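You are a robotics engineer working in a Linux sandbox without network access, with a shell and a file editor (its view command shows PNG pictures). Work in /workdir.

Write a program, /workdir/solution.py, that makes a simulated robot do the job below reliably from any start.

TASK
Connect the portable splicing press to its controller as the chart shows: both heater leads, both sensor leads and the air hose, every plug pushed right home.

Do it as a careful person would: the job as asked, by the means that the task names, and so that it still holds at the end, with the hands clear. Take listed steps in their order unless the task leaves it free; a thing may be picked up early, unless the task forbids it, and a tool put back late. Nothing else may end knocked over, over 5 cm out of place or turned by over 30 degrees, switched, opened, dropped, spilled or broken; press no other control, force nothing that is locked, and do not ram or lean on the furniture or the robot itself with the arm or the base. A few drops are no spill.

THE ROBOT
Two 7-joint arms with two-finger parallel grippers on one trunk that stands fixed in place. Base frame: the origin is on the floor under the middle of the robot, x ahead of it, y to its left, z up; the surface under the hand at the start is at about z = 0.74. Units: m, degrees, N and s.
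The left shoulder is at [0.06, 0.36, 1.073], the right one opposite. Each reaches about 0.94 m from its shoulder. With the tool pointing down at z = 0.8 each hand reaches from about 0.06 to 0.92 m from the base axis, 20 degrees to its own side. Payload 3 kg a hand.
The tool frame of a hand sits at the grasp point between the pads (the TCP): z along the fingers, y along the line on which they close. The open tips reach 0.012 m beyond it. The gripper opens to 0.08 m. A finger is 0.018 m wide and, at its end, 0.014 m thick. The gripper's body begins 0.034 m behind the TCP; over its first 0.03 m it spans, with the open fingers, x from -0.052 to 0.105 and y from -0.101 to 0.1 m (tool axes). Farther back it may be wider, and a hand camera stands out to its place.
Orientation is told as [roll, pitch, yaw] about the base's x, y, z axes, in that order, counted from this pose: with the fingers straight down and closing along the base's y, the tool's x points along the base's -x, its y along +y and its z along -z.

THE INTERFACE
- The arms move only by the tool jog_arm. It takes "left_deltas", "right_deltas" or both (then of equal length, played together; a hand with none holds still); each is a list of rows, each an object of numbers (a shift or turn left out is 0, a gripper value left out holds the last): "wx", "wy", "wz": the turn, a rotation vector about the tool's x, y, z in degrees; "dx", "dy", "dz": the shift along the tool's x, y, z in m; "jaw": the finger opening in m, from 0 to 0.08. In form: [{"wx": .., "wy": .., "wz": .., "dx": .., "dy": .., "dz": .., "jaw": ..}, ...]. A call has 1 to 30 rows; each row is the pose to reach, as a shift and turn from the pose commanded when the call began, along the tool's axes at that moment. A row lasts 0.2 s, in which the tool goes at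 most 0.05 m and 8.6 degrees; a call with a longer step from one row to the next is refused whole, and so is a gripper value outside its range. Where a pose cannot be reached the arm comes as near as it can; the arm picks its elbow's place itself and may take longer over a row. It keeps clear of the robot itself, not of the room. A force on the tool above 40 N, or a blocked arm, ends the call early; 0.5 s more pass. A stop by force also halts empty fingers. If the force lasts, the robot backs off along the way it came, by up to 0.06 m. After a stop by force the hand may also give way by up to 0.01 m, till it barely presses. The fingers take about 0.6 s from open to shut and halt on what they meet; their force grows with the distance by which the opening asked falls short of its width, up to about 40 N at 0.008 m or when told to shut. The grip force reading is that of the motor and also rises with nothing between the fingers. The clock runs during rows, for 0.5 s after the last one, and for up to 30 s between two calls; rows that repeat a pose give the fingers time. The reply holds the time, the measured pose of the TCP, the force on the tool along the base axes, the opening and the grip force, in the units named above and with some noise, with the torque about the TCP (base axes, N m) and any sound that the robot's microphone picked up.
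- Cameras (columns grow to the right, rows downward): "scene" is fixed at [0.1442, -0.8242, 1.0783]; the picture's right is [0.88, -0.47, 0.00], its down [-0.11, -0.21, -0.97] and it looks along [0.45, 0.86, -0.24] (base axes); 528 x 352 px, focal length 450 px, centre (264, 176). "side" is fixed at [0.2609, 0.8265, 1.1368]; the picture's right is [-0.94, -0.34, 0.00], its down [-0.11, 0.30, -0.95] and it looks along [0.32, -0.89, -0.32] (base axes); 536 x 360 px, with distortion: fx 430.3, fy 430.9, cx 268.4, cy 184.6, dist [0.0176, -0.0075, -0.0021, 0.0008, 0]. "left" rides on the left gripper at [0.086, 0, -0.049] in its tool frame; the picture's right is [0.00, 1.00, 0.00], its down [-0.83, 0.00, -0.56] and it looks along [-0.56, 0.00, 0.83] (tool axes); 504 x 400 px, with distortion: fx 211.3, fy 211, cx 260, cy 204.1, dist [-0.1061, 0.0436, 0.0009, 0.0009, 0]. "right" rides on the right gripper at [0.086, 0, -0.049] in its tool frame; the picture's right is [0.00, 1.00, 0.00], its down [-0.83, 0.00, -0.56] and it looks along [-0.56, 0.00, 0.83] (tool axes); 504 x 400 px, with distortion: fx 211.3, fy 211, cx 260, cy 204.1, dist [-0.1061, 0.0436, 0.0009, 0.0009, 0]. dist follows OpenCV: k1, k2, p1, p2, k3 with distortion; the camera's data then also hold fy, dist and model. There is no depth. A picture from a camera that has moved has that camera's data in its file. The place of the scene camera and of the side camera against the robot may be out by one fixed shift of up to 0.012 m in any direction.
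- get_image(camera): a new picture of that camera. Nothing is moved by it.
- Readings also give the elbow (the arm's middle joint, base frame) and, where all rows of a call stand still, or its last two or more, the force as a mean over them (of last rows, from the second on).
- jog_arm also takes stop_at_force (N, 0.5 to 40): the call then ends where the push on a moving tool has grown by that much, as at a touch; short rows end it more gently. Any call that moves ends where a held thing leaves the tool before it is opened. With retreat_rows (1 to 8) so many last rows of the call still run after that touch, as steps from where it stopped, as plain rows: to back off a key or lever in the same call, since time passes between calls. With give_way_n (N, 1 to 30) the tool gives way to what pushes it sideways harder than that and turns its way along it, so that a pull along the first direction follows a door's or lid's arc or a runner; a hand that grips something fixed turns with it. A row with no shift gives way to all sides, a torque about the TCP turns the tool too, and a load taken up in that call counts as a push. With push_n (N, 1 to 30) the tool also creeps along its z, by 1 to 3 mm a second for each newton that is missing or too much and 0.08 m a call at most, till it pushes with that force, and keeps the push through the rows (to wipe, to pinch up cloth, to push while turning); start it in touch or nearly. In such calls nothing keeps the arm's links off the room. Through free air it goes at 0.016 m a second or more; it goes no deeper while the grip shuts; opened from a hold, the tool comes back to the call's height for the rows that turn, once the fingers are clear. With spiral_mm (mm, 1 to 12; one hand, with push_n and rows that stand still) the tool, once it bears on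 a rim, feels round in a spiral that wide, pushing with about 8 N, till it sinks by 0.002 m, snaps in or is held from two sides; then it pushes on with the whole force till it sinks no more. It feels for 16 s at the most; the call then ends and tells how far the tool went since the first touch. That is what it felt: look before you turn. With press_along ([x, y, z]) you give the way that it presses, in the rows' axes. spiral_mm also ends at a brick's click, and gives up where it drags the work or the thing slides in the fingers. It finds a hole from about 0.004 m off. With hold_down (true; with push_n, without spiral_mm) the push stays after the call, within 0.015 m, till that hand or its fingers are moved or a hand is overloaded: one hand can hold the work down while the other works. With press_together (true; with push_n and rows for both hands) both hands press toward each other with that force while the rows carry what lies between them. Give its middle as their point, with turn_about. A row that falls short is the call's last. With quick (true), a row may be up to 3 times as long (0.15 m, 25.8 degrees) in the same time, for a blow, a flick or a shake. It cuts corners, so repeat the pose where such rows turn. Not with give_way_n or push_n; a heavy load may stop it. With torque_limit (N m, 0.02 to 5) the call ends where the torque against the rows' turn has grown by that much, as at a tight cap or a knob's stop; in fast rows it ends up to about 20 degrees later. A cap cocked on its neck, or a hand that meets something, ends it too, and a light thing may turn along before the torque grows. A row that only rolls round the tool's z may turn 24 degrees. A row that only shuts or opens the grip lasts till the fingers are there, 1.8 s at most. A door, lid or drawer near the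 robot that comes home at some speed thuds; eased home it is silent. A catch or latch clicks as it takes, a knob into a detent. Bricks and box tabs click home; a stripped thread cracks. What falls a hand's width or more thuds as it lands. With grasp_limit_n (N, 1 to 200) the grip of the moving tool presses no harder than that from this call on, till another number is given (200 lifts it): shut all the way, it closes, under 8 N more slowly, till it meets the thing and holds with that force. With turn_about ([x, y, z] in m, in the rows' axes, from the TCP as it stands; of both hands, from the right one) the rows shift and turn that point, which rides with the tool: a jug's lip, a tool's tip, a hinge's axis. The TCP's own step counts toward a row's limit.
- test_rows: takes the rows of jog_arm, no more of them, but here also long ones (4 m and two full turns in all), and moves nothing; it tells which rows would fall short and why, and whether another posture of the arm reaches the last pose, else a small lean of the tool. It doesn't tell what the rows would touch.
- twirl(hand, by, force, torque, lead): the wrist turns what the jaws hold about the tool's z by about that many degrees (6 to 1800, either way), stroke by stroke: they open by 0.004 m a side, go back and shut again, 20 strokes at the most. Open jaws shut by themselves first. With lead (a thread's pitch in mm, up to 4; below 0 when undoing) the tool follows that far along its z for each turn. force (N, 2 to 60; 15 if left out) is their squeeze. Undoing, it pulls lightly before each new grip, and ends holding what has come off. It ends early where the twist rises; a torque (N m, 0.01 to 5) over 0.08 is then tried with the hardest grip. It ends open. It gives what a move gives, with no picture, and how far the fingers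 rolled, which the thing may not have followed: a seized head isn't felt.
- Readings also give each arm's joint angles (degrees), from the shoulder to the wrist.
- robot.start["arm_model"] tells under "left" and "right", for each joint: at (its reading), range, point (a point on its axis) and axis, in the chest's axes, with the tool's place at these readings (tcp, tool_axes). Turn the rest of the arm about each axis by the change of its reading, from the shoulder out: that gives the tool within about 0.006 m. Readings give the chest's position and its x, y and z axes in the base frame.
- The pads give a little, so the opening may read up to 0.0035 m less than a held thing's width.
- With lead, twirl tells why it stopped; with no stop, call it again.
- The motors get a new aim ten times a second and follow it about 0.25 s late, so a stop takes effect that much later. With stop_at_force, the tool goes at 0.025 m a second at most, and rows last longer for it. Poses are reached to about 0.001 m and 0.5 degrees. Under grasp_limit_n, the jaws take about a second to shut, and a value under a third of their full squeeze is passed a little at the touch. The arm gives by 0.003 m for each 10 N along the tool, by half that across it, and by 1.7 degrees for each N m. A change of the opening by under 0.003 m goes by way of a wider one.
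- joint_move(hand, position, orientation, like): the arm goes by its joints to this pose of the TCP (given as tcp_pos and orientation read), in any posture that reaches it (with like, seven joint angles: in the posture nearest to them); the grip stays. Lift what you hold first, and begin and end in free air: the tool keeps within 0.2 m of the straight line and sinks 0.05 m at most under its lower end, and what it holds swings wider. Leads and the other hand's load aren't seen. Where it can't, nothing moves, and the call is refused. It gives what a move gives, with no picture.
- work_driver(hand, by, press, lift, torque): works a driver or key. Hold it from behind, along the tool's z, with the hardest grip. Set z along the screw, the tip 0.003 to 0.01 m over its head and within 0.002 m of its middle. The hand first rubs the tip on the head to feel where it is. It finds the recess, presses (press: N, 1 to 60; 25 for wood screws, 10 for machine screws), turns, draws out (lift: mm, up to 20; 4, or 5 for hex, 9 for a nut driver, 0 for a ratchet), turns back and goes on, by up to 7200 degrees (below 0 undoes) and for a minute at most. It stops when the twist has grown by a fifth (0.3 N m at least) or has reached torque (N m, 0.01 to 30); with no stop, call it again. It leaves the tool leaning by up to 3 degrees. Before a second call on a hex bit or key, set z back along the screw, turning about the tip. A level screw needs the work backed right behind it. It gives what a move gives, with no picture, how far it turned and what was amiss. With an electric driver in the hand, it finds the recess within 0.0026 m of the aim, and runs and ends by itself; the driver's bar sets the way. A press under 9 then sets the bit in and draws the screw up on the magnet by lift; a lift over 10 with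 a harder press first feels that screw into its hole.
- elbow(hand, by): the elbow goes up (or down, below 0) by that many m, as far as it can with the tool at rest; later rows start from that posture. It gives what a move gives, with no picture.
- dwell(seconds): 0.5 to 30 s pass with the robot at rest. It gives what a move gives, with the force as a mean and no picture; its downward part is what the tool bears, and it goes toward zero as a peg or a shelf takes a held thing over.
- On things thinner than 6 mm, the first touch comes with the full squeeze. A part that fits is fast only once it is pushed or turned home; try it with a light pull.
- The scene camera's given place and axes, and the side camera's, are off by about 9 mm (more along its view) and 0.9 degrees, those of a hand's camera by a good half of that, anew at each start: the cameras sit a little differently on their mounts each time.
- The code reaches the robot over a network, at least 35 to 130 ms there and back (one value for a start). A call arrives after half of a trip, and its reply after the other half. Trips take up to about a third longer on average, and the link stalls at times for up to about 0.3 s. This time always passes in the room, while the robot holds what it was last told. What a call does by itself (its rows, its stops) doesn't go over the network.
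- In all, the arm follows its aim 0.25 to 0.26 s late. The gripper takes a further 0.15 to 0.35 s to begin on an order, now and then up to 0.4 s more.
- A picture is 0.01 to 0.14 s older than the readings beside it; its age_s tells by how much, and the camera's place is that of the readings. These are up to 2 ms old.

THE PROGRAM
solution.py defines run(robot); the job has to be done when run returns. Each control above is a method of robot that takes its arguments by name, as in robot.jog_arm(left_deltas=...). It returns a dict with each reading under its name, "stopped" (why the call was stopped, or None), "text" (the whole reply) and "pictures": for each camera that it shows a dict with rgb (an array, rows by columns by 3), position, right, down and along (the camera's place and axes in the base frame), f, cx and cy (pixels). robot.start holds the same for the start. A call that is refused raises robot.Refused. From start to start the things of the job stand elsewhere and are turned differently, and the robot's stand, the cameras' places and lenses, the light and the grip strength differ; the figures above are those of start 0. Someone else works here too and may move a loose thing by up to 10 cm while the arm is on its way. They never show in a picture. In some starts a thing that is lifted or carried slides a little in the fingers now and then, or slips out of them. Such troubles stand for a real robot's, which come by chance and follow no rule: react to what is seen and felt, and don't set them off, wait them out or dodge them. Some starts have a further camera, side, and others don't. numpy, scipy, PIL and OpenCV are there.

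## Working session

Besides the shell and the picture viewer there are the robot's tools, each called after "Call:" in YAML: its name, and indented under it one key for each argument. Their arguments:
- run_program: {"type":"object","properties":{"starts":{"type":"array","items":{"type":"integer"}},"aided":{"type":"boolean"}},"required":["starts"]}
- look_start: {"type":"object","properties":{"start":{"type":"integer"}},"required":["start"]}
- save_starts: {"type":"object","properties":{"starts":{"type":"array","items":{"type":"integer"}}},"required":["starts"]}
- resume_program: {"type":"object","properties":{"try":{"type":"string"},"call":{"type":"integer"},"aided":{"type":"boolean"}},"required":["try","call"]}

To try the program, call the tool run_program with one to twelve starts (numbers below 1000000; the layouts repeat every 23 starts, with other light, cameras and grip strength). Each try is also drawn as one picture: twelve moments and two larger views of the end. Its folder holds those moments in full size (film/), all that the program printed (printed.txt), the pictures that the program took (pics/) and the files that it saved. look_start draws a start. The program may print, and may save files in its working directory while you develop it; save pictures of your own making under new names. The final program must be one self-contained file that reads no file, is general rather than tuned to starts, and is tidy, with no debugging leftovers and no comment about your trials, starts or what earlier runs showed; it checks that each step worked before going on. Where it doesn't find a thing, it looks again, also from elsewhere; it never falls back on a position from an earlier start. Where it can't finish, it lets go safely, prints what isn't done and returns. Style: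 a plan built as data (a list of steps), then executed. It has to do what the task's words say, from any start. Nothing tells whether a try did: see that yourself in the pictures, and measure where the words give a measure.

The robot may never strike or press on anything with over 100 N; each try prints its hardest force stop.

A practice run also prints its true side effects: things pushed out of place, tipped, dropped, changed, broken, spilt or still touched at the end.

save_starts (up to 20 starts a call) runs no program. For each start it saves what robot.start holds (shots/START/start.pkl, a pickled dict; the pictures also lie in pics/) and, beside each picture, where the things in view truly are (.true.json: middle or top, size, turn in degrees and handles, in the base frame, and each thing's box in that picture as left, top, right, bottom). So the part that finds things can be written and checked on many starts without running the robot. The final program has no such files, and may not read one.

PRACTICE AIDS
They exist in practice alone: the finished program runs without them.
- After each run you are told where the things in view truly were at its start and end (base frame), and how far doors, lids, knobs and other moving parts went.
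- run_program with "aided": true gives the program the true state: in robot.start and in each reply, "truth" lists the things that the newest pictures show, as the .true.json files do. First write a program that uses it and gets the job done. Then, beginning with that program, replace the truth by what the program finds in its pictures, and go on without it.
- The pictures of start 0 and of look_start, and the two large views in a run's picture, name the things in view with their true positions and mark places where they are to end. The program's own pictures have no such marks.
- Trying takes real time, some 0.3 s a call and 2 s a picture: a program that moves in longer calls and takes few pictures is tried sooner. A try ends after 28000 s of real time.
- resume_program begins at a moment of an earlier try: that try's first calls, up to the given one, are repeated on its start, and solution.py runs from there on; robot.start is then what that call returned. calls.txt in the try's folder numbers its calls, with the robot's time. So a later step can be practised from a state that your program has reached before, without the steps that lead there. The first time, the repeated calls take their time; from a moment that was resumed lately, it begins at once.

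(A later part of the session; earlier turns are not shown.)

```bash
cd /workdir && cat src/p5_job.py
```

```text
# ---------------------------------------------------------------- the job

SEARCH_SPOTS = [(0.5, 0.18, 1.02), (0.62, 0.18, 1.02), (0.42, 0.15, 1.0), (0.72, 0.12, 1.02), (0.55, 0.3, 1.02), (0.55, 0.02, 1.02)]
SURVEY_VIEWS = {"press": [(0, 45, 0.36, 0), (-30, 40, 0.22, -35), (0, 25, 0.19, 0), (30, 40, 0.22, 35)],
                "controller": [(0, 45, 0.36, 0), (-45, 65, 0.22, 0), (0, 35, 0.18, 0), (45, 65, 0.22, 0)]}
OVERVIEWS = [(-0.28, 0.08, 0.29), (-0.22, 0.24, 0.27), (-0.26, -0.08, 0.27), (-0.08, 0.22, 0.29), (-0.33, 0.12, 0.22)]
TRAVEL_HEIGHT = 0.2
HOVER = PIN + 0.025
USUAL_LEAN = {"press": 30, "controller": -39}
ORDER = {"press": ["yellow", "green", "black", "blue", "red"], "controller": ["red", "black", "blue", "green", "yellow"]}


class Job:
    def __init__(self, robot):
        self.link = Link(robot)
        self.arms = {hand: Arm(self.link, hand) for hand in ("left", "right")}
        self.machines, self.sightings, self.seated, self.parked = {}, [], set(), set()
        self.way_in, self.obstructions = {}, []

    # -------- moving

    def space(self, filled=()):
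        """As it is now, or as it will be once these sockets are filled too."""
        seated = [self.machines[name].seated_plug(colour) for name, colour in sorted(self.seated | set(filled))]
        return Space(list(self.machines.values()), seated)

    def arm_for(self, name):
        """The arm that works at this machine, with the other one out of its way."""
        for hand in set(self.arms) - self.parked - {HAND_FOR[name]}:
            self.park(hand)
        self.parked.discard(HAND_FOR[name])
        return self.arms[HAND_FOR[name]]

    def park(self, hand):
        arm = self.arms[hand]
        self.rise_to(arm, Pose(np.array([0.36, 0.5 * arm.outward, 1.06]), LEVEL))
        self.parked.add(hand)

    def travel(self, arm, goal, jaw=None, held=None, height=TRAVEL_HEIGHT, rest=1, feel=None):
        """Go by a clear way at this height over the bench or more, feeling ahead where it is tight,
        or all along if feel gives the force to stop at."""
        space = self.space()
        way = space.route(arm.pose, goal, max(arm.width, jaw or 0), held, space.bench + height)
        for tight, stretch in groupby(way, key=lambda step: step[1]):
            poses = [pose for pose, _ in stretch]
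            options = {"stop_at_force": feel or 15} if tight or feel else {}
            if arm.play(poses, jaw, 0.015 if tight else 0.045, rest * (poses[-1] is way[-1][0]), **options):
                raise Met("the hand met something on its way")
        if distance(arm.pose.position, goal.position) > 0.01:
            raise OutOfReach("the arm fell short of its goal")

    def rise_to(self, arm, goal):
        """Take the open hand to a pose high over the bench, feeling for cords if it has been among them."""
        for sidestep in (0, 0.03, -0.03, None):
            try:
                self.travel(arm, goal, jaw=OPEN, feel=6 if arm.hand in self.way_in else None)
            except OutOfReach:
                arm.follow(arm.pose.raised_to(goal.position[2]), stop_at_force=6)
            except Met:
                if sidestep is None or arm.hand not in self.way_in:
                    raise
                self.slip_out(arm, sidestep)
                continue
            self.way_in.pop(arm.hand, None)
            return arm.unwind(goal)

    def slip_out(self, arm, sidestep):
        """Get rid of a cord that hangs on the hand: go back to where it went in, and leave straight upwards."""
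        entry = self.way_in[arm.hand]
        aside = entry.shifted(entry.frame[:, 1] * sidestep)
        with suppress(Trouble):
            self.travel(arm, entry, height=0, feel=8)
            arm.follow(aside, step=0.01, stop_at_force=6)
            arm.follow(arm.pose.shifted(UP * 0.1), step=0.015, stop_at_force=5)

    # -------- looking

    def locate(self, name):
        """Find the machine in the hand camera's picture, looking from elsewhere if need be."""
        arm = self.arm_for(name)
        for spot in [None] + SEARCH_SPOTS:
            if spot:
                arm.follow(arm.pose.raised_to(1.0), Pose(np.multiply(spot, [1, arm.outward, 1]), LEVEL), rest=1)
            found = find_machine(arm.look(), name, BENCH_Z, 5 if spot is None else 4)
            if found:
                self.machines[name] = found
                return
        raise Trouble(f"the {name} was not found")

    def survey(self, name):
        """Sight the machine's sockets from several sides."""
        arm = self.arm_for(name)
        for _ in range(3):
            self.locate(name)
            machine, sightings = self.machines[name], []
            for azimuth, elevation, reach, roll in SURVEY_VIEWS[name]:
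                arm.follow(viewpoint(machine.middle, machine.yaw + azimuth, elevation, reach, roll), rest=2)
                view = arm.look()
                pixels = match_sockets(view, machine, 0.016)
                if len(pixels) < 3:
                    break
                sightings.append((view, name, pixels))
            else:
                self.sightings += sightings
                return
        raise Trouble(f"the {name}'s sockets do not show clearly")

    def calibrate(self):
        mounts, self.machines, miss = calibrate(self.sightings, self.machines)
        if miss > 0.4:
            raise Trouble("the views of the sockets do not agree")
        for hand, mount in mounts.items():
            self.arms[hand].mount = mount

    def map(self, view, middle, size, pitch):
        space = self.space()
        return BenchMap(view, middle, size, pitch, space.bench, space.boxes + [plug.box(0.004) for plug in space.seated])

    def look_down(self, name, eye):
        """A wide map of the bench, seen by the hand that works at this machine."""
        arm = self.arm_for(name)
        self.rise_to(arm, camera_at(eye))
        view = arm.look()
        self.keep_track(view, name)
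        return self.map(view, view.eye + [0.19, 0, 0], (0.56, 0.72), 0.001)

    def keep_track(self, view, name):
        """Correct the machine's place if its empty sockets show that it has moved."""
        machine, empty = self.machines[name], [colour for colour in CHART if (name, colour) not in self.seated]
        pixels = match_sockets(view, machine, 0.012, 0.75, empty) or match_sockets(view, machine, 0.025, 0.85, empty)
        shift = max((distance(view.project(machine.socket(colour)), pixels[colour]) for colour in pixels), default=0)
        if not pixels and len(empty) > 2:
            self.machines[name] = find_machine(view, name, machine.origin[2], max(len(empty) - 1, 3), False) or machine
        elif shift > (1.5 if len(pixels) > 1 else 3.0):
            moved, miss = place_machine(view, machine, pixels, False)
            self.machines[name] = moved if miss < 0.6 else machine

    def own_end(self, top, name, colour):
        """Of the loose plugs of this colour in view, the one meant for this machine."""
        outward, plugs = OUTWARD[name], top.plugs(colour)[:2]
        if not any(seated == colour for _, seated in self.seated):
            between = np.mean([machine.origin[1] for machine in self.machines.values()])
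            plugs = [plug for plug in plugs if (plug.middle[1] - between + 0.1 * plug.axis[1]) * outward > 0]
        return plugs[0] if plugs else None

    def find_aloft(self, name, colour, views):
        """The plug of this colour, if it lies on the controller or hangs in the air."""
        arm, machine, space = self.arm_for(name), self.machines[name], self.space()
        for azimuth in (0, -35, 35):
            self.rise_to(arm, viewpoint(machine.pose.world([-0.04, 0, 0.05]), machine.yaw + azimuth, 58, 0.3))
            views = views + [arm.look()]
        spots = machine.pose.world(np.mgrid[-0.26:0.05:0.005, -0.3:0.3:0.005, 0.008:0.18:0.005].reshape(3, -1).T)
        for box in space.boxes + [plug.box(0.01) for plug in space.seated]:
            spots = spots[box.gap(spots) > 0.003]
        dark = [other.boxes()[-1] for other in space.machines if colour == "black"]
        return plug_aloft([BenchMap(view, machine.origin, (0.7, 0.9), 0.001, space.bench, dark) for view in views], colour, spots)

    def find_plug(self, name, colour, trust):
        """A map and the plug in it. Trust says where to expect it first: "bench", "air" or, on the bench again,
        "cord", by which a plug that no view shows is at the end of its cord."""
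        tops = []
        for spot in OVERVIEWS:
            tops.append(self.look_down(name, self.machines[name].pose.world(np.multiply(spot, [1, OUTWARD[name], 1]))))
            plug = self.own_end(tops[-1], name, colour)
            if plug:
                break
        top = tops[-1] if plug else tops[0]
        if trust == "air" or (trust == "bench" and plug is None):
            plug = self.find_aloft(name, colour, [top.view for top in tops]) or plug
        found = [(top, plug)] if plug else [(top, plug) for top in tops for plug in top.inferred_plugs(colour)]
        if not found:
            raise Trouble(f"the {colour} lead was not found")
        return max(found, key=lambda pair: pair[1].middle[1] * OUTWARD[name])

    def look_at(self, arm, plug, poses):
        """A map round the plug from the first of these poses that the hand can take, and the plug in it."""
        space = self.space().with_cords()
        pose = next((pose for pose in poses if space.clearance(pose, OPEN) > ROOMY and arm.reaches(pose)), arm.pose)
        self.travel(arm, pose, jaw=OPEN, height=0.1, rest=2)
        near = self.map(arm.look(), plug.middle, (0.3, 0.3) if plug.seen else (0.4, 0.4), 0.0006)
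        return near, nearest(near.plugs(plug.colour), plug, 0.025 if plug.seen else 0.07)

    def close_look(self, arm, plug):
        """The plug from the side and from above, which also tells whether it lies flat."""
        across = float(np.clip(wrapped(bearing(plug.axis) + 90, 180), -50, 50))
        side, from_side = self.look_at(arm, plug, [viewpoint(plug.middle, facing, elevation, reach)
                                                   for elevation, reach in ((40, 0.21), (45, 0.26), (55, 0.22))
                                                   for facing in (across, 0, across + 30, across - 30)])
        for turns in ((0, 35, -35), (-35, 35))[:1 + plug.seen]:
            near, from_above = self.look_at(arm, plug, [
                camera_at(plug.middle + UP * height - back * heading(across + more), across + more, lean)
                for back, height, lean in ((0.0, 0.19, -15), (0.04, 0.22, -10), (0.07, 0.26, 0), (0.14, 0.26, 0))
                for more in turns])
            if from_above:
                break
        else:
            inferred = nearest(near.inferred_plugs(plug.colour), plug, 0.08)
            if inferred is None:
                raise Trouble(f"the {plug.colour} plug is not where it was")
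            return near, inferred
        if from_side and distance(from_side.middle, from_above.middle) < 0.025:
            tilted = fit_plug([near, side], from_above, flat=False)
            slope, rise = abs(tilted.axis[2]), tilted.middle[2] - from_above.middle[2]
            if (slope > 0.07 or rise > 0.002) and rise > slope * plug.lead.barrel / 2 - 0.0012:
                return near, tilted
        return near, from_above

    def inspect(self, name):
        """Take note of any socket of this machine that has lost its plug."""
        arm = self.arm_for(name)
        self.rise_to(arm, camera_at(self.machines[name].pose.world([-0.24, 0, 0.29])))
        self.seated -= {(name, colour) for colour in match_sockets(arm.look(), self.machines[name], 0.025, 0.85)}

    # -------- handling plugs

    def loose_plugs(self, top, but):
        return [plug for colour in CHART for plug in top.plugs(colour) if distance(plug.middle, but.middle) > 0.012]

    def obstructed(self, grip):
        return any(grip.pose.near(pose, 0.03, 25) for pose in self.obstructions)

    def choose_grip(self, arm, top, plug, name, loose, tried, firm):
        machine, space, others = self.machines[name], self.space().including(loose), top.others(plug)
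        if plug.aloft(top.bench):
            grips = ranked(aloft_grips(plug, top.bench) + rakes(plug, space, []), space, top, others, tried)
        else:
            arched = [colour for colour in CHART if all((other, colour) in self.seated for other in ORDER)]
            on_cord = list(cord_places(plug, top, arched))
            grips = loose_grips(plug, top, on_cord) + rakes(plug, space, on_cord)
            if firm and plug.seen:
                grips += firm_grips(plug, machine, lean_for(space, machine, plug.colour), space.bench)
            grips = with_sweeps(grips, plug, space, top, others, tried)
        for grip in sorted(grips, key=self.obstructed)[:25]:
            if arm.reaches(grip.pose.shifted(UP * 0.1), grip.pose):
                return grip
        raise Trouble(f"there is no room to grip the {plug.colour} plug")

    def pick(self, name, top, plug, tried, firm):
        """Take hold of the plug and lift it. Gives the grip and the plug's pose in the tool's frame,
        or nothing if the fingers first had to make room."""
        arm, loose = self.arm_for(name), self.loose_plugs(top, plug)
        near, plug = (top, plug) if plug.aloft(top.bench) else self.close_look(arm, plug)
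        grip = self.choose_grip(arm, near, plug, name, loose, tried, firm)
        tried.append(grip)
        above = grip.pose.shifted(UP * 0.024)
        self.way_in[arm.hand] = above
        try:
            self.travel(arm, above, jaw=grip.jaw, height=0.11)
        except Trouble:
            self.obstructions.append(grip.pose)
            self.way_in[arm.hand] = arm.pose
            raise
        arm.settle(above)
        arm.follow(grip.pose, step=0.006, rest=1, stop_at_force=6)
        if grip.stroke is not None:
            return self.rake(arm, grip)
        short = arm.pose.position[2] - grip.pose.position[2]
        if short > max(1.2 * grip.radius, 0.004):
            raise Trouble(f"the fingers did not get down round the {plug.colour} plug")
        arm.set_jaw(0)
        crosswise = arm.width > 2 * grip.radius + 0.008
        held = arm.pose.sees((plug if crosswise else grip.aligned).pose)
        arm.follow(arm.pose.shifted(UP * 0.028), step=0.014)
        if arm.width < grip.radius:
            raise Trouble(f"the fingers missed the {plug.colour} plug")
        bite = plug.middle[2] - near.bench - grip.tips - short
        return replace(grip, firm=grip.firm and bite > 0.0005 and self.holds(arm, plug.colour)), held

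    def rake(self, arm, grip):
        arm.follow(arm.pose.shifted(grip.stroke), step=0.006, stop_at_force=6)
        arm.follow(arm.pose.shifted(UP * 0.04), step=0.015, stop_at_force=8)

    def holds(self, arm, colour):
        return abs(arm.width - (2 * CHART[colour].radius - 0.0013)) < 0.0015

    def ready_grip(self, name, plug, space):
        """The grip that takes this plug straight to its socket with room to spare, if there is one."""
        grips = firm_grips(plug, self.machines[name], USUAL_LEAN[name], space.bench, (-15, 0))[::4]
        roomy = all(space.clearance(grip.pose, grip.jaw) > 0.012 and not self.obstructed(grip) for grip in grips)
        return grips[0] if roomy else None

    def lay_down(self, name, top, plug, grip, held, filled):
        """Put the held plug where it can be gripped well, also once these sockets are filled."""
        arm, machine = self.arm_for(name), self.machines[name]
        if arm.width < grip.radius:
            raise Trouble(f"the {plug.colour} plug slipped out of the fingers")
        anchors = [other.tail for other in self.space().seated if other.colour == plug.colour]
        loose, trailing = self.loose_plugs(top, plug), distance(grip.pose.position, plug.middle) * grip.on_cord
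        space, later = self.space().including(loose), self.space(filled).including(loose).with_cords()
        places = ((laid.pose.carrying(held), self.ready_grip(name, laid, later))
                  for laid in resting_places(top, plug, machine, anchors[0] if anchors else None, trailing))
        places = ((down, ready) for down, ready in places if ready and space.clearance(down, grip.jaw) > 0.008)
        down = next((down for down, ready in islice(places, 20)
                     if arm.reaches(down.shifted(UP * 0.03), down) and arm.reaches(ready.pose.shifted(UP * 0.1), ready.pose)), grip.pose)
        self.travel(arm, down.shifted(UP * 0.025), held=held, height=0, rest=0, feel=6)
        self.put_down(arm, down)

    def put_down(self, arm, down):
        arm.follow(down.shifted(UP * 0.001), step=0.008, rest=1, stop_at_force=5)
        arm.set_jaw(min(OPEN, arm.width + 0.012))
        arm.follow(arm.pose.shifted(UP * 0.04), step=0.02)

    def line_up(self, arm, machine, colour, held, loose):
        """Bring the held plug before its socket, if it can be from a side that leaves the wrist some way to go.
        Gives the tool's pose with the plug home."""
        homes, tried = seatings(self.space().including(loose), machine, colour, held), []
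        easy = [(home, 9) for home, gap in homes if gap > 0.002]
        for home, spare in easy + [(home, 0) for home, gap in homes[:8] if gap > -0.003]:
            hover = home.shifted(-machine.inward * HOVER)
            if (spare and any(home.near(other, 1, 8) for other in tried)) or not arm.reaches(hover, home, home.pitched(spare)):
                continue
            tried.append(home)
            with suppress(OutOfReach):
                self.travel(arm, hover, held=held, height=0.07, feel=12)
                if not spare or arm.wrist_spare > 4.5:
                    return home
        raise Trouble(f"there is no room at the {colour} plug's socket")

    def insert(self, name, colour, held, loose):
        """Carry the plug to its socket and push it home, or else bring it back. Tells whether it snapped in."""
        arm, machine = self.arm_for(name), self.machines[name]
        lifted = arm.pose
        with suppress(Trouble):
            home = self.line_up(arm, machine, colour, held, loose)
            if any(self.holds(arm, colour) and self.plug_in(arm, machine, home, spiral) for spiral in (6, 10)):
                return True
        if arm.wrist_spare < 15:
            arm.follow(arm.pose.shifted(UP * 0.03 - heading(machine.yaw) * 0.03).pitched(-25), step=0.015, stop_at_force=8)
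        self.travel(arm, lifted, held=held, height=0.07, feel=12)
        return False

    def plug_in(self, arm, machine, home, spiral):
        """Feel for the hole and push; a plug that jams in it is gripped anew, which lets it straighten."""
        mouth = home.shifted(-machine.inward * (PIN + 0.005))
        if not arm.follow(mouth, step=0.006, rest=1, stop_at_force=5):
            arm.settle(mouth)
        if self.push(arm, machine, spiral):
            return True
        if (home.position - arm.pose.position) @ machine.inward < PIN / 2:
            arm.set_jaw(arm.width + 0.005)
            arm.set_jaw(0)
            if self.push(arm, machine, 1):
                return True
        arm.follow(arm.pose.shifted(machine.inward * ((home.position - arm.pose.position) @ machine.inward - HOVER)), step=0.008)
        return False

    def push(self, arm, machine, spiral):
        heard = len(self.link.sounds)
        arm.jog([{}] * 3, push_n=20, spiral_mm=spiral, press_along=(arm.pose.frame.T @ machine.inward).tolist())
        return "snap" in self.link.sounds[heard:]

    def let_go(self, arm):
        arm.set_jaw(min(OPEN, arm.width + 0.009))
        back = arm.pose.shifted(arm.pose.frame[:, 2] * -0.04)
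        arm.follow(back, step=0.01, stop_at_force=12)
        self.way_in[arm.hand] = arm.pose

    def recover(self, arm):
        """Free the hand after a mishap."""
        arm.set_jaw(min(OPEN, arm.width + 0.012))
        if arm.pose.position[2] < self.space().bench + 0.05:
            arm.follow(arm.pose.shifted(UP * 0.03 - heading(0) * 0.005), step=0.01, stop_at_force=8)

    # -------- freeing a lead that runs behind one of the controller's feet

    def caught_lead(self, name):
        """The colour of a lead that comes out from under the controller on the side of this machine's hand."""
        side, frame = OUTWARD[name], self.machines["controller"].pose
        top = self.look_down(name, frame.world([-0.23, 0.157 * side, 0.29]))
        strip = frame.world([(x, 0.146 * side, 0.0035) for x in np.arange(-0.04, 0.09, 0.001)])
        return next((colour for colour, lead in CHART.items() if lead.hue and top.read(top.masks[colour], strip).sum() > 2), None)

    def stance(self, arm):
        """The pose from which this hand can push the controller's display, if it reaches that far."""
        controller = self.machines["controller"]
        stances = (Pose(controller.pose.world([0.025, side * arm.outward, 0.124]), tool_frame(controller.yaw, 35))
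                   for side in (0, 0.04, 0.08))
        return next((ready for ready in stances if self.space().clearance(ready, 0) > 0.004
                     and arm.reaches(ready, ready.shifted(heading(controller.yaw) * 0.044))), None)

    def tip_back(self, arm, ready):
        """Push the controller's display until the front feet are off the bench."""
        ahead = heading(self.machines["controller"].yaw)
        self.parked.discard(arm.hand)
        self.travel(arm, ready, jaw=0)
        if not arm.follow(ready.shifted(ahead * 0.025), step=0.003, rest=1, stop_at_force=5):
            raise Trouble("the fingers did not meet the controller")
        arm.follow(arm.pose.shifted(ahead * 0.027), step=0.004, rest=1)

    def sweep_round(self, arm, corner, more):
        """The hand's way round the controller's corner to the front."""
        yaw, span = self.machines["controller"].yaw, max(distance(corner[:2], arm.pose.position[:2]), 0.11)
        first = np.clip(abs(bearing(arm.pose.position - corner) - yaw), 90, 140)
        return [Pose(corner + (span + longer) * heading(yaw + arm.outward * angle), arm.pose.frame)
                for angle, longer in zip(np.linspace(first, 150, 5), np.linspace(0, more, 5))]

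    def draw_through(self, arm, corner, more, colour, held):
        """The left hand's way along the press until the lead's far end is past the controller's corner."""
        way = heading(bearing(self.machines["press"].pose.world([-0.19, 0.25, 0]) - corner))
        last = Plug(colour, corner + (CORD + 0.19 + more) * way, way).pose.carrying(held)
        return [arm.pose, arm.pose.shifted(heading(180) * 0.05), last]

    def unhook(self, name, colour, tried):
        """Bring the lead out from behind the foot on this hand's side while the other hand tips the controller back."""
        corner = self.machines["controller"].pose.world([-0.048, 0.14 * OUTWARD[name], 0.04])
        puller = name if self.stance(self.arms["left"]) else "press"
        helper = self.arms["right" if puller == "press" else "left"]
        ready = self.stance(helper)
        if ready is None:
            raise Trouble("the controller's display is out of reach")
        picked = self.pick(puller, *self.find_plug(puller, colour, "cord"), tried, False)
        if not picked:
            return
        grip, held = picked
        arm, more = self.arm_for(puller), 0.015 * len(tried)
        way = self.sweep_round(arm, corner, more) if puller == name else self.draw_through(arm, corner, more, colour, held)
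        self.travel(arm, way[0], held=held, height=0, feel=6)
        self.tip_back(helper, ready)
        arm.follow(*way[1:], step=0.01, rest=1, stop_at_force=10)
        helper.follow(ready, step=0.003, rest=1)
        self.put_down(arm, arm.pose.shifted(UP * (grip.pose.position[2] - arm.pose.position[2])))

    def free_leads(self):
        """See to it that no lead is caught under the controller."""
        tried = {"press": [], "controller": []}
        for name in tried:
            for _ in range(6):
                colour = self.caught_lead(name)
                if colour is None:
                    break
                try:
                    self.unhook(name, colour, tried[name])
                except Trouble as trouble:
                    print(f"{trouble}; trying again")
                    for hand in set(self.arms) - self.parked:
                        self.recover(self.arms[hand])
        if any(tried.values()):
            self.sightings = [sighting for sighting in self.sightings if sighting[1] != "controller"]
            self.survey("controller")
            self.calibrate()

    # -------- connecting

    def shut_in(self, top, name, colour, spared):
        """A plug whose turn comes later and that would by then be out of the hand's reach, if there is one,
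        with the sockets that will be filled by then."""
        order = ORDER[name]
        for k in range(order.index(colour) + 1, len(order)):
            plug, filled = self.own_end(top, name, order[k]), [(name, earlier) for earlier in order[:k]]
            if plug is None or plug.colour in spared or (name, plug.colour) in self.seated:
                continue
            firm = firm_grips(plug, self.machines[name], USUAL_LEAN[name], top.bench)
            sure = [grip for grip in loose_grips(plug, top) if grip.cost < 3.6]
            soon = self.space([(name, colour)]).including([other for other in self.loose_plugs(top, plug) if other.colour != colour])
            if not fits(firm, self.space(filled).with_cords()) and not fits(sure, soon.with_cords()):
                return plug, filled
        return None

    def handle(self, name, top, plug, tried, filled):
        """Put the plug into its socket if its turn has come and the grip allows, or else in a better place."""
        picked = self.pick(name, top, plug, tried, not filled)
        if not picked:
            return
        grip, held = picked
        if grip.firm and self.insert(name, plug.colour, held, self.loose_plugs(top, plug)):
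            self.seated.add((name, plug.colour))
            self.let_go(self.arm_for(name))
        else:
            self.lay_down(name, top, plug, grip, held, filled)

    def connect(self, name, colour):
        tries, tried, mishaps = Counter(), {other: [] for other in CHART}, 0
        while (name, colour) not in self.seated:
            if tries[colour] == 15:
                raise Trouble(f"the {colour} plug would not go into the {name}")
            handled = colour
            try:
                top, plug = self.find_plug(name, colour, ("bench", "air", "cord")[mishaps % 3])
                swept = tried[colour] and tried[colour][-1].stroke is not None
                spared = [other for other in CHART if tries[other] >= 4 or (swept and tries[other])]
                plug, filled = self.shut_in(top, name, colour, spared) or (plug, ())
                handled = plug.colour
                self.handle(name, top, plug, tried[handled], filled)
                mishaps = 0
            except Trouble as trouble:
                print(f"{trouble}; trying again")
                self.recover(self.arms[HAND_FOR[name]])
                mishaps += 1
            tries[handled] += 1


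CONNECTIONS = [(name, colour) for name, order in ORDER.items() for colour in order]

PLAN = [
    (Job.survey, "controller"),
    (Job.survey, "press"),
    (Job.calibrate,),
    (Job.free_leads,),
    *[(Job.connect, name, colour) for name, colour in CONNECTIONS],
    (Job.inspect, "controller"),
    (Job.inspect, "press"),
    *[(Job.connect, name, colour) for name, colour in CONNECTIONS],
    (Job.park, "left"),
    (Job.park, "right"),
]
GROUNDWORK = (Job.survey, Job.calibrate)


def run(robot):
    job = Job(robot)
    for step, *arguments in PLAN:
        try:
            step(job, *arguments)
        except Trouble as trouble:
            print(f"{step.__name__}: {trouble}")
            if step in GROUNDWORK:
                break
    for name, colour in CONNECTIONS:
        if (name, colour) not in job.seated:
            print(f"Not done: the {colour} plug is not in the {name}'s {CHART[colour].socket} socket.")
```

```bash
cd /workdir && cat src/z_dev.py; cat mk.py; ls tries 2>/dev/null | tail -30; ./tr.sh 024_start72 0 90 | cut -c1-220 | tail -70
```

```text
import pickle, time, traceback
RESUME=%RESUME%
ONLY=%ONLY%
LOG=[]; TR=open('trace.txt','w'); N=[RESUME['n'] if RESUME else 0]; JOB=[None]; TAG=['']
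def note(*a):
    print('%4d %6.1f'%(N[0],JOB[0].link.readings['time']),*a,file=TR,flush=True)
def r3(v,k=3): return np.round(np.asarray(v,float),k).tolist()
def state():
    j=JOB[0]
    return dict(n=N[0],machines={k:(m.origin.tolist(),float(m.yaw)) for k,m in j.machines.items()},mounts={h:a.mount.tolist() for h,a in j.arms.items()},seated=sorted(j.seated),parked=sorted(j.parked))
_call=Link.call
def call(self,control,**k):
    t0=self.readings['time']; q0='hand' in k and r3(self.readings[k['hand']+'_joint angles'],0); N[0]+=1; r=_call(self,control,**k)
    if control=='get_image':
        p=r['pictures'][k['camera']]
        LOG.append(dict(state(),tag=TAG[0],hand=k['camera'],pic={a:b for a,b in p.items() if a!='rgb'},read={a:b for a,b in self.readings.items() if a not in('pictures','text','truth')},truth=r.get('truth')))
    if control=='joint_move': note('   joints:',k['hand'],q0,'->',r3(r[k['hand']+'_joint angles'],0),'%.1fs'%(r['time']-t0))
    if control=='test_rows' and 'every row is in reach' not in r['text']: note('   test:',r['text'][:150].replace('\n',' '))
    if r.get('stopped') or 'heard' in r['text']:
        h='left' if 'left_deltas' in k else 'right'
        note('   stop:',str(r.get('stopped'))[:110],re.findall('heard: (.*)',r['text']),r[h+'_tcp_pos'],r[h+'_ft_force'])
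    return r
Link.call=call
def wrap(cls,name,before=None,after=None):
    f=getattr(cls,name)
    def g(self,*a,**k):
        if before: before(self,*a,**k)
        try: r=f(self,*a,**k)
        except Trouble as t:
            if not getattr(t,'told',0): note('  TROUBLE',name,t); t.told=1
            raise
        if after: after(self,r,*a,**k)
        return r
    g.__name__=name; setattr(cls,name,g)
def pl(p): return '%s %s %.0f'%(p.colour,r3(p.middle[:2]),bearing(p.axis))+' UNSEEN'*(not p.seen)+(' PITCH %.0f z%.0f'%(np.degrees(np.arcsin(p.axis[2])),(p.middle[2]-0.74-p.lead.radius)*1e3) if abs(p.axis[2])>1e-6 else '')
def gr(g,p): return 'firm' *g.firm+('' if g.stroke is None else 'RAKE' if g.radius else 'SWEEP %.0f'%bearing(g.stroke))+' r%.1f t%.0f face %.0f skew %.0f lean %.0f jaw %.0f cost %.1f'%(g.radius*1e3,g.tips*1e3,g.facing,wrapped(g.facing-bearing(p.axis),180),np.degrees(np.arcsin(g.pose.frame[:,2]@heading(g.facing))),g.jaw*1e3,g.cost)
def tag(t): TAG[0]=t
wrap(Job,'look_down',lambda s,name,*a:tag('over'))
wrap(Job,'inspect',lambda s,name,*a:tag('inspect'),lambda s,r,name:note('  seated',len(s.seated)))
wrap(Job,'caught_lead',None,lambda s,r,name:r and note('  caught',name,r))
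wrap(Job,'tip_back',None,lambda s,_,a,r:note('  tipped',a.hand,r3(a.reading('ft_force'),0),r3(a.pose.position-r.position)))
def kt0(s,v,name): CUR2['m']=s.machines[name]
def kt(s,r,v,name):
    a,b=CUR2['m'],s.machines[name]
    if a is not b: note('  MOVED',name,r3((b.origin-a.origin)*1e3,1),'%.1f'%(b.yaw-a.yaw))
CUR2={}
wrap(Job,'keep_track',kt0,kt)
wrap(Job,'close_look',lambda s,arm,p,*a:tag('close '+p.colour))
wrap(Job,'choose_grip',None,lambda s,g,arm,top,p,*a:note('  grip',pl(p),gr(g,p),[(t['tilt'],round((t['centre'][2]-.74-p.lead.radius)*1e3)) for t in LOG[-1]['truth'] or [] if 'plug' in t['name'] and t['name'].startswith(p.colour) and distance(t['centre'],p.middle)<0.03]))
wrap(Job,'pick',None,lambda s,r,name,*a:note('  raked',r3(s.arms[HAND_FOR[name]].pose.position)) if not r else note('  picked firm=%s w %.1f'%(r[0].firm,s.arms[HAND_FOR[name]].width*1e3),r3(r[1].position*1e3,1)))
wrap(Job,'lay_down',None,lambda s,r,name,*a:note('  laid',r3(s.arms[HAND_FOR[name]].pose.position[:2]),'face %.0f'%bearing(-s.arms[HAND_FOR[name]].pose.frame[:,0])))
def ins(s,r,name,c,held,*_):
    a=s.arms[HAND_FOR[name]]; m=s.machines[name]; d=a.pose.world(held.position)-m.socket(c)
    note('  insert',r,'off(mm) lat/up/in',r3([d@v*1e3 for v in(*m.face_axes(),m.inward)],1),'w %.1f'%(a.width*1e3),'q',r3(a.reading('joint angles'),0))
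CUR={}
def probe(s,name,c,held,what):
    a=s.arms[HAND_FOR[name]]; tag(what+' '+c); a.look(); l=LOG[-1]; l['held']=(held.position,held.frame); lead=CHART[c]
    T=[t for t in l['truth'] or [] if t['name'].startswith(c) and 'plug' in t['name']]
    if not T: return
    t=min(T,key=lambda t:distance(t['centre'],a.pose.position)); d=held.local(a.pose.local(t['centre']))*1e3+[0,0,lead.barrel*500-1.5]
    note('   %s up/lat/fwd'%what,r3(d,0),'tilt',t['tilt'])
def ins0(s,name,c,held,*_): CUR.update(name=name,c=c,held=held); probe(s,name,c,held,'lifted')
wrap(Job,'insert',ins0,ins)
wrap(Job,'push',lambda s,arm,m,sp:sp>1 and probe(s,*CUR.values(),'mouth'),lambda s,r,*a:r or probe(s,*CUR.values(),'jam'))
wrap(Job,'find_aloft',lambda s,*a:tag('aloft'),lambda s,r,*a:note('  ALOFT',r and pl(r)))
wrap(Job,'line_up',None,lambda s,r,arm,*a:note('  lined spare %.0f'%arm.wrist_spare))
wrap(Job,'slip_out',lambda s,a,k:note('  SLIPOUT',k))
for _n in('travel','find_plug','let_go'): wrap(Job,_n)
def run(robot):
    job=JOB[0]=Job(robot); plan=PLAN; t0=time.time(); bad=[]
    if RESUME:
        job.machines={k:Machine(k,np.array(o),y) for k,(o,y) in RESUME['machines'].items()}; job.seated=set(RESUME['seated']); job.parked=set(RESUME['parked'])
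        for h,m in RESUME['mounts'].items(): job.arms[h].mount=np.array(m)
    try:
        for k,(step,*a) in enumerate(PLAN):
            if (RESUME and k<RESUME['step']) or (ONLY and k>=ONLY): continue
            if step.__name__=='connect' and tuple(a) in job.seated: continue
            note('STEP',k,step.__name__,*[x for x in a if isinstance(x,str)]); LOG.append(dict(state(),step=k))
            try: getattr(job,step.__name__)(*a)
            except Trouble as t: note('FAILED',t); print('FAILED',k,t); bad.append(k)
            if bad: break
    except Exception: print(traceback.format_exc()[-900:])
    finally:
        note('END'); print('seated',len(job.seated),'pops',job.link.sounds.count('pop'),'real %.0f'%(time.time()-t0))
        pickle.dump(LOG,open('log.pkl','wb'))
def print(*a,_p=print,**k):
    if 'file' in k or 'trying again' not in str(a[0]): _p(*a,**k)
"""mk.py [final] [only=N] [resume=RUN:STEP]"""
import sys,glob,pickle
src=''.join(open(f).read() for f in sorted(glob.glob('/workdir/src/p[0-9]_*.py')))
o=dict(a.split('=') for a in sys.argv[1:] if '=' in a); res=None
if 'resume' in o:
    r,k=o['resume'].split(':'); L=pickle.load(open(sorted(glob.glob('/workdir/runs/%s*'%r))[-1]+'/log.pkl','rb'))
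    res=[l for l in L if l.get('step')==int(k)][0]; print('resume at call',res['n'])
if 'final' not in sys.argv:
    src+=open('/workdir/src/z_dev.py').read().replace('%RESUME%',repr(res)).replace('%ONLY%',o.get('only','0'))
    if 'extra' in o: src+=open('/workdir/src/'+o['extra']).read()
open('/workdir/solution.py','w').write(src); compile(src,'s','exec')
0 STEP 0 survey controller
10 STEP 1 survey press
22 STEP 2 calibrate
22 STEP 3 free_leads
25 caught press blue
36 grip blue [0.69,0.179] 103 RAKE r8.0 t4 face -2 skew 75 lean 30 jaw 0 cost 5.3 [(90,0)]
41 stop: touch [] [0.6977,0.1743,0.7698] [-0.1,0.0,0.0]
43 raked [0.659,0.176,0.81]
45 caught press blue
57 grip blue [0.677,0.177] 109 r8.0 t2 face -29 skew 42 lean 30 jaw 57 cost 3.6 [(90,0)]
65 picked firm=False w 14.5 [12.7,1.3,2.0]
70 stop: touch [] [0.7595,-0.1434,0.8616] [-1.7,0.6,-1.8]
71 tipped right [-16.0,-1.0,3.0] [0.035,0.005,-0.002]
74 stop: touch [] [0.4606,0.0795,0.7596] [0.4,0.1,1.3]
80 TROUBLE look_down joint_move was refused: it found no way there; nothing moved
80 FAILED joint_move was refused: it found no way there; nothing moved
80 END
```

```bash
cd /workdir && d=$(ls -d runs/024_start72*); ls $d | head; sed -n 72,84p $d/calls.txt | cut -c1-330; cat $d/printed.txt | tail -5; cat src/p0_head.py
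```

```text
calls.txt
film
film.png
log.pkl
pics
printed.txt
solution.py
trace.txt
72 120.7 s jog_arm
73 124.0 s jog_arm
74 125.8 s jog_arm
75 127.3 s jog_arm
76 128.5 s jog_arm
77 129.8 s jog_arm
78 133.7 s jog_arm
79 147.1 s jog_arm
FAILED 3 joint_move was refused: it found no way there; nothing moved
seated 0 pops 0 real 211
"""Connect the splicing press to its controller: five leads, ten plugs."""
import re
from collections import Counter
from contextlib import suppress
from dataclasses import dataclass, replace
from functools import lru_cache
from itertools import groupby, islice, product

import cv2
import numpy as np
from scipy.optimize import least_squares
from scipy.spatial.transform import Rotation

UP = np.array([0.0, 0.0, 1.0])
BENCH_Z = 0.74


# ---------------------------------------------------------------- the equipment

@dataclass(frozen=True)
class Lead:
    """A lead and the plug at either end of it; lengths in m."""
    socket: str
    hue: float
    radius: float
    barrel: float
    pin_radius: float
    cord_radius: float


PIN, BOOT, CORD = 0.013, 0.010, 0.54

CHART = {
    "red": Lead("upper heat", 2, 0.010, 0.034, 0.0065, 0.0035),
    "black": Lead("lower heat", None, 0.010, 0.034, 0.0065, 0.0035),
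    "blue": Lead("air", 216, 0.008, 0.028, 0.0045, 0.0035),
    "green": Lead("upper sensor", 140, 0.007, 0.028, 0.0032, 0.0022),
    "yellow": Lead("lower sensor", 50, 0.007, 0.028, 0.0032, 0.0022),
}

# A machine's frame: x away from the robot, y to the left, z up, origin on the bench under AIR.
SOCKETS = {
    "press": {"upper heat": (0, 0.105, 0.100), "lower heat": (0, 0.055, 0.045), "air": (0, 0, 0.140),
              "upper sensor": (0, -0.055, 0.100), "lower sensor": (0, -0.105, 0.045)},
    "controller": {"upper heat": (0, 0.104, 0.0618), "lower heat": (0, 0.052, 0.0618), "air": (0, 0, 0.0618),
                   "upper sensor": (0, -0.052, 0.0618), "lower sensor": (0, -0.104, 0.0618)},
}
INWARD = {"press": (1.0, 0, 0), "controller": (0, 0, -1.0)}
BLOCKS = {
    "press": [((0.0005, -0.150, 0), (0.121, 0.150, 0.157))],
    "controller": [((-0.048, -0.140, 0), (0.092, 0.140, 0.061)), ((0.053, -0.140, 0), (0.092, 0.140, 0.132))],
}
HAND_FOR = {"press": "left", "controller": "right"}
OUTWARD = {"press": 1, "controller": -1}


# ---------------------------------------------------------------- geometry

def unit(v):
    v = np.asarray(v, float)
    return v / np.linalg.norm(v, axis=-1, keepdims=True)


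def turn(degrees):
    """Rotation matrix of a rotation vector."""
    return Rotation.from_rotvec(np.asarray(degrees, float), degrees=True).as_matrix()


def turn_of(matrix):
    return Rotation.from_matrix(matrix).as_rotvec(degrees=True)


def axes(z, x):
    """Frame with this z axis and its x axis as near to x as can be."""
    z = unit(z)
    x = unit(np.asarray(x, float) - np.dot(x, z) * z)
    return np.column_stack([x, np.cross(z, x), z])


def heading(degrees):
    return np.array([np.cos(np.radians(degrees)), np.sin(np.radians(degrees)), 0.0])


def bearing(v):
    return float(np.degrees(np.arctan2(v[1], v[0])))


def distance(a, b):
    return float(np.linalg.norm(np.asarray(a) - b))


def wrapped(degrees, period=360):
    return (degrees + period / 2) % period - period / 2


def box_gaps(points, low, high):
    """Distance of points from an upright box, below zero inside it."""
    out = np.maximum(low - points, points - high)
    return np.linalg.norm(np.maximum(out, 0), axis=-1) + np.minimum(out.max(axis=-1), 0)


@dataclass
class Pose:
    position: np.ndarray
    frame: np.ndarray

    def shifted(self, by):
        return Pose(self.position + by, self.frame)

    def raised_to(self, z):
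        return self.shifted(UP * max(z - self.position[2], 0.0))

    def pitched(self, degrees):
        """With the z axis this much nearer to straight up."""
        return Pose(self.position, turn(degrees * unit(np.cross(self.frame[:, 2], UP))) @ self.frame)

    def near(self, other, shift, degrees):
        return distance(self.position, other.position) < shift and np.linalg.norm(turn_of(self.frame.T @ other.frame)) < degrees

    def world(self, local):
        return np.asarray(local, float) @ self.frame.T + self.position

    def local(self, points):
        return (np.asarray(points) - self.position) @ self.frame

    def sees(self, other):
        """The other pose in this one's frame."""
        return Pose(self.local(other.position), self.frame.T @ other.frame)

    def carrying(self, held):
        """The tool pose that brings a thing, held so in the tool's frame, to this pose."""
        frame = self.frame @ held.frame.T
        return Pose(self.position - frame @ held.position, frame)

    def steps_to(self, other, shift, degrees):
        move, twist = other.position - self.position, turn_of(other.frame @ self.frame.T)
        count = int(max(1, np.ceil(np.linalg.norm(move) / shift), np.ceil(np.linalg.norm(twist) / degrees)))
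        return [Pose(self.position + move * k / count, turn(twist * k / count) @ self.frame) for k in range(1, count + 1)]


@dataclass
class Box:
    pose: Pose
    low: tuple
    high: tuple

    def gap(self, points):
        return box_gaps(self.pose.local(points), np.array(self.low), np.array(self.high))

    def corners(self):
        return self.pose.world(list(product(*zip(self.low, self.high))))

    def hides(self, eye, points):
        start = self.pose.local(eye)
        way = self.pose.local(points) - start + 1e-9
        a, b = (self.low - start) / way, (self.high - start) / way
        enters, leaves = np.minimum(a, b).max(axis=-1), np.maximum(a, b).min(axis=-1)
        return (enters < np.minimum(leaves, 1)) & (leaves > 0)


def standing(position, yaw):
    return Pose(np.asarray(position, float), turn(UP * yaw))


@dataclass
class Machine:
    name: str
    origin: np.ndarray
    yaw: float

    @property
    def pose(self):
        return standing(self.origin, self.yaw)

    @property
    def inward(self):
        return self.pose.frame @ INWARD[self.name]

    @property
    def middle(self):
        return np.mean([self.socket(colour) for colour in CHART], axis=0)

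    def socket(self, colour):
        return self.pose.world(SOCKETS[self.name][CHART[colour].socket])

    def home(self, colour, roll):
        """A plug's pose in its socket; the side that was its top looks up, or at the robot."""
        top = UP if self.name == "press" else -heading(self.yaw)
        return Pose(self.socket(colour), axes(self.inward, top) @ turn([0, 0, roll]))

    def seated_plug(self, colour):
        return Plug(colour, self.socket(colour) - self.inward * CHART[colour].barrel / 2, self.inward)

    def face_axes(self):
        left = heading(self.yaw + 90)
        return left, np.cross(self.inward, left)

    def boxes(self):
        return [Box(self.pose, low, high) for low, high in BLOCKS[self.name]]


@dataclass
class Plug:
    """The middle of a plug's barrel and the way its pin points; one not seen is inferred from its cord."""
    colour: str
    middle: np.ndarray
    axis: np.ndarray
    seen: bool = True

    @property
    def lead(self):
        return CHART[self.colour]

    @property
    def tip(self):
        return self.at(self.lead.barrel / 2 + PIN)

    @property
    def pose(self):
        """At the barrel's front, with z along the pin and x up."""
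        return Pose(self.at(self.lead.barrel / 2), axes(self.axis, [0.001, 0, 1]))

    @property
    def tail(self):
        return self.at(-self.lead.barrel / 2 - BOOT)

    def at(self, along):
        return self.middle + np.multiply.outer(along, self.axis)

    def aloft(self, bench):
        return self.middle[2] > bench + self.lead.radius + 0.009

    def box(self, margin):
        reach = self.lead.radius + margin
        return Box(self.pose, (-reach, -reach, -self.lead.barrel - BOOT - margin), (reach, reach, 0))

    def rims(self):
        angles = np.linspace(0, 2 * np.pi, 24, endpoint=False)
        circle = np.c_[np.cos(angles), np.sin(angles), 0 * angles] @ self.pose.frame.T * self.lead.radius
        return np.vstack([self.at(end * self.lead.barrel / 2) + circle for end in (-1, 1)])
```

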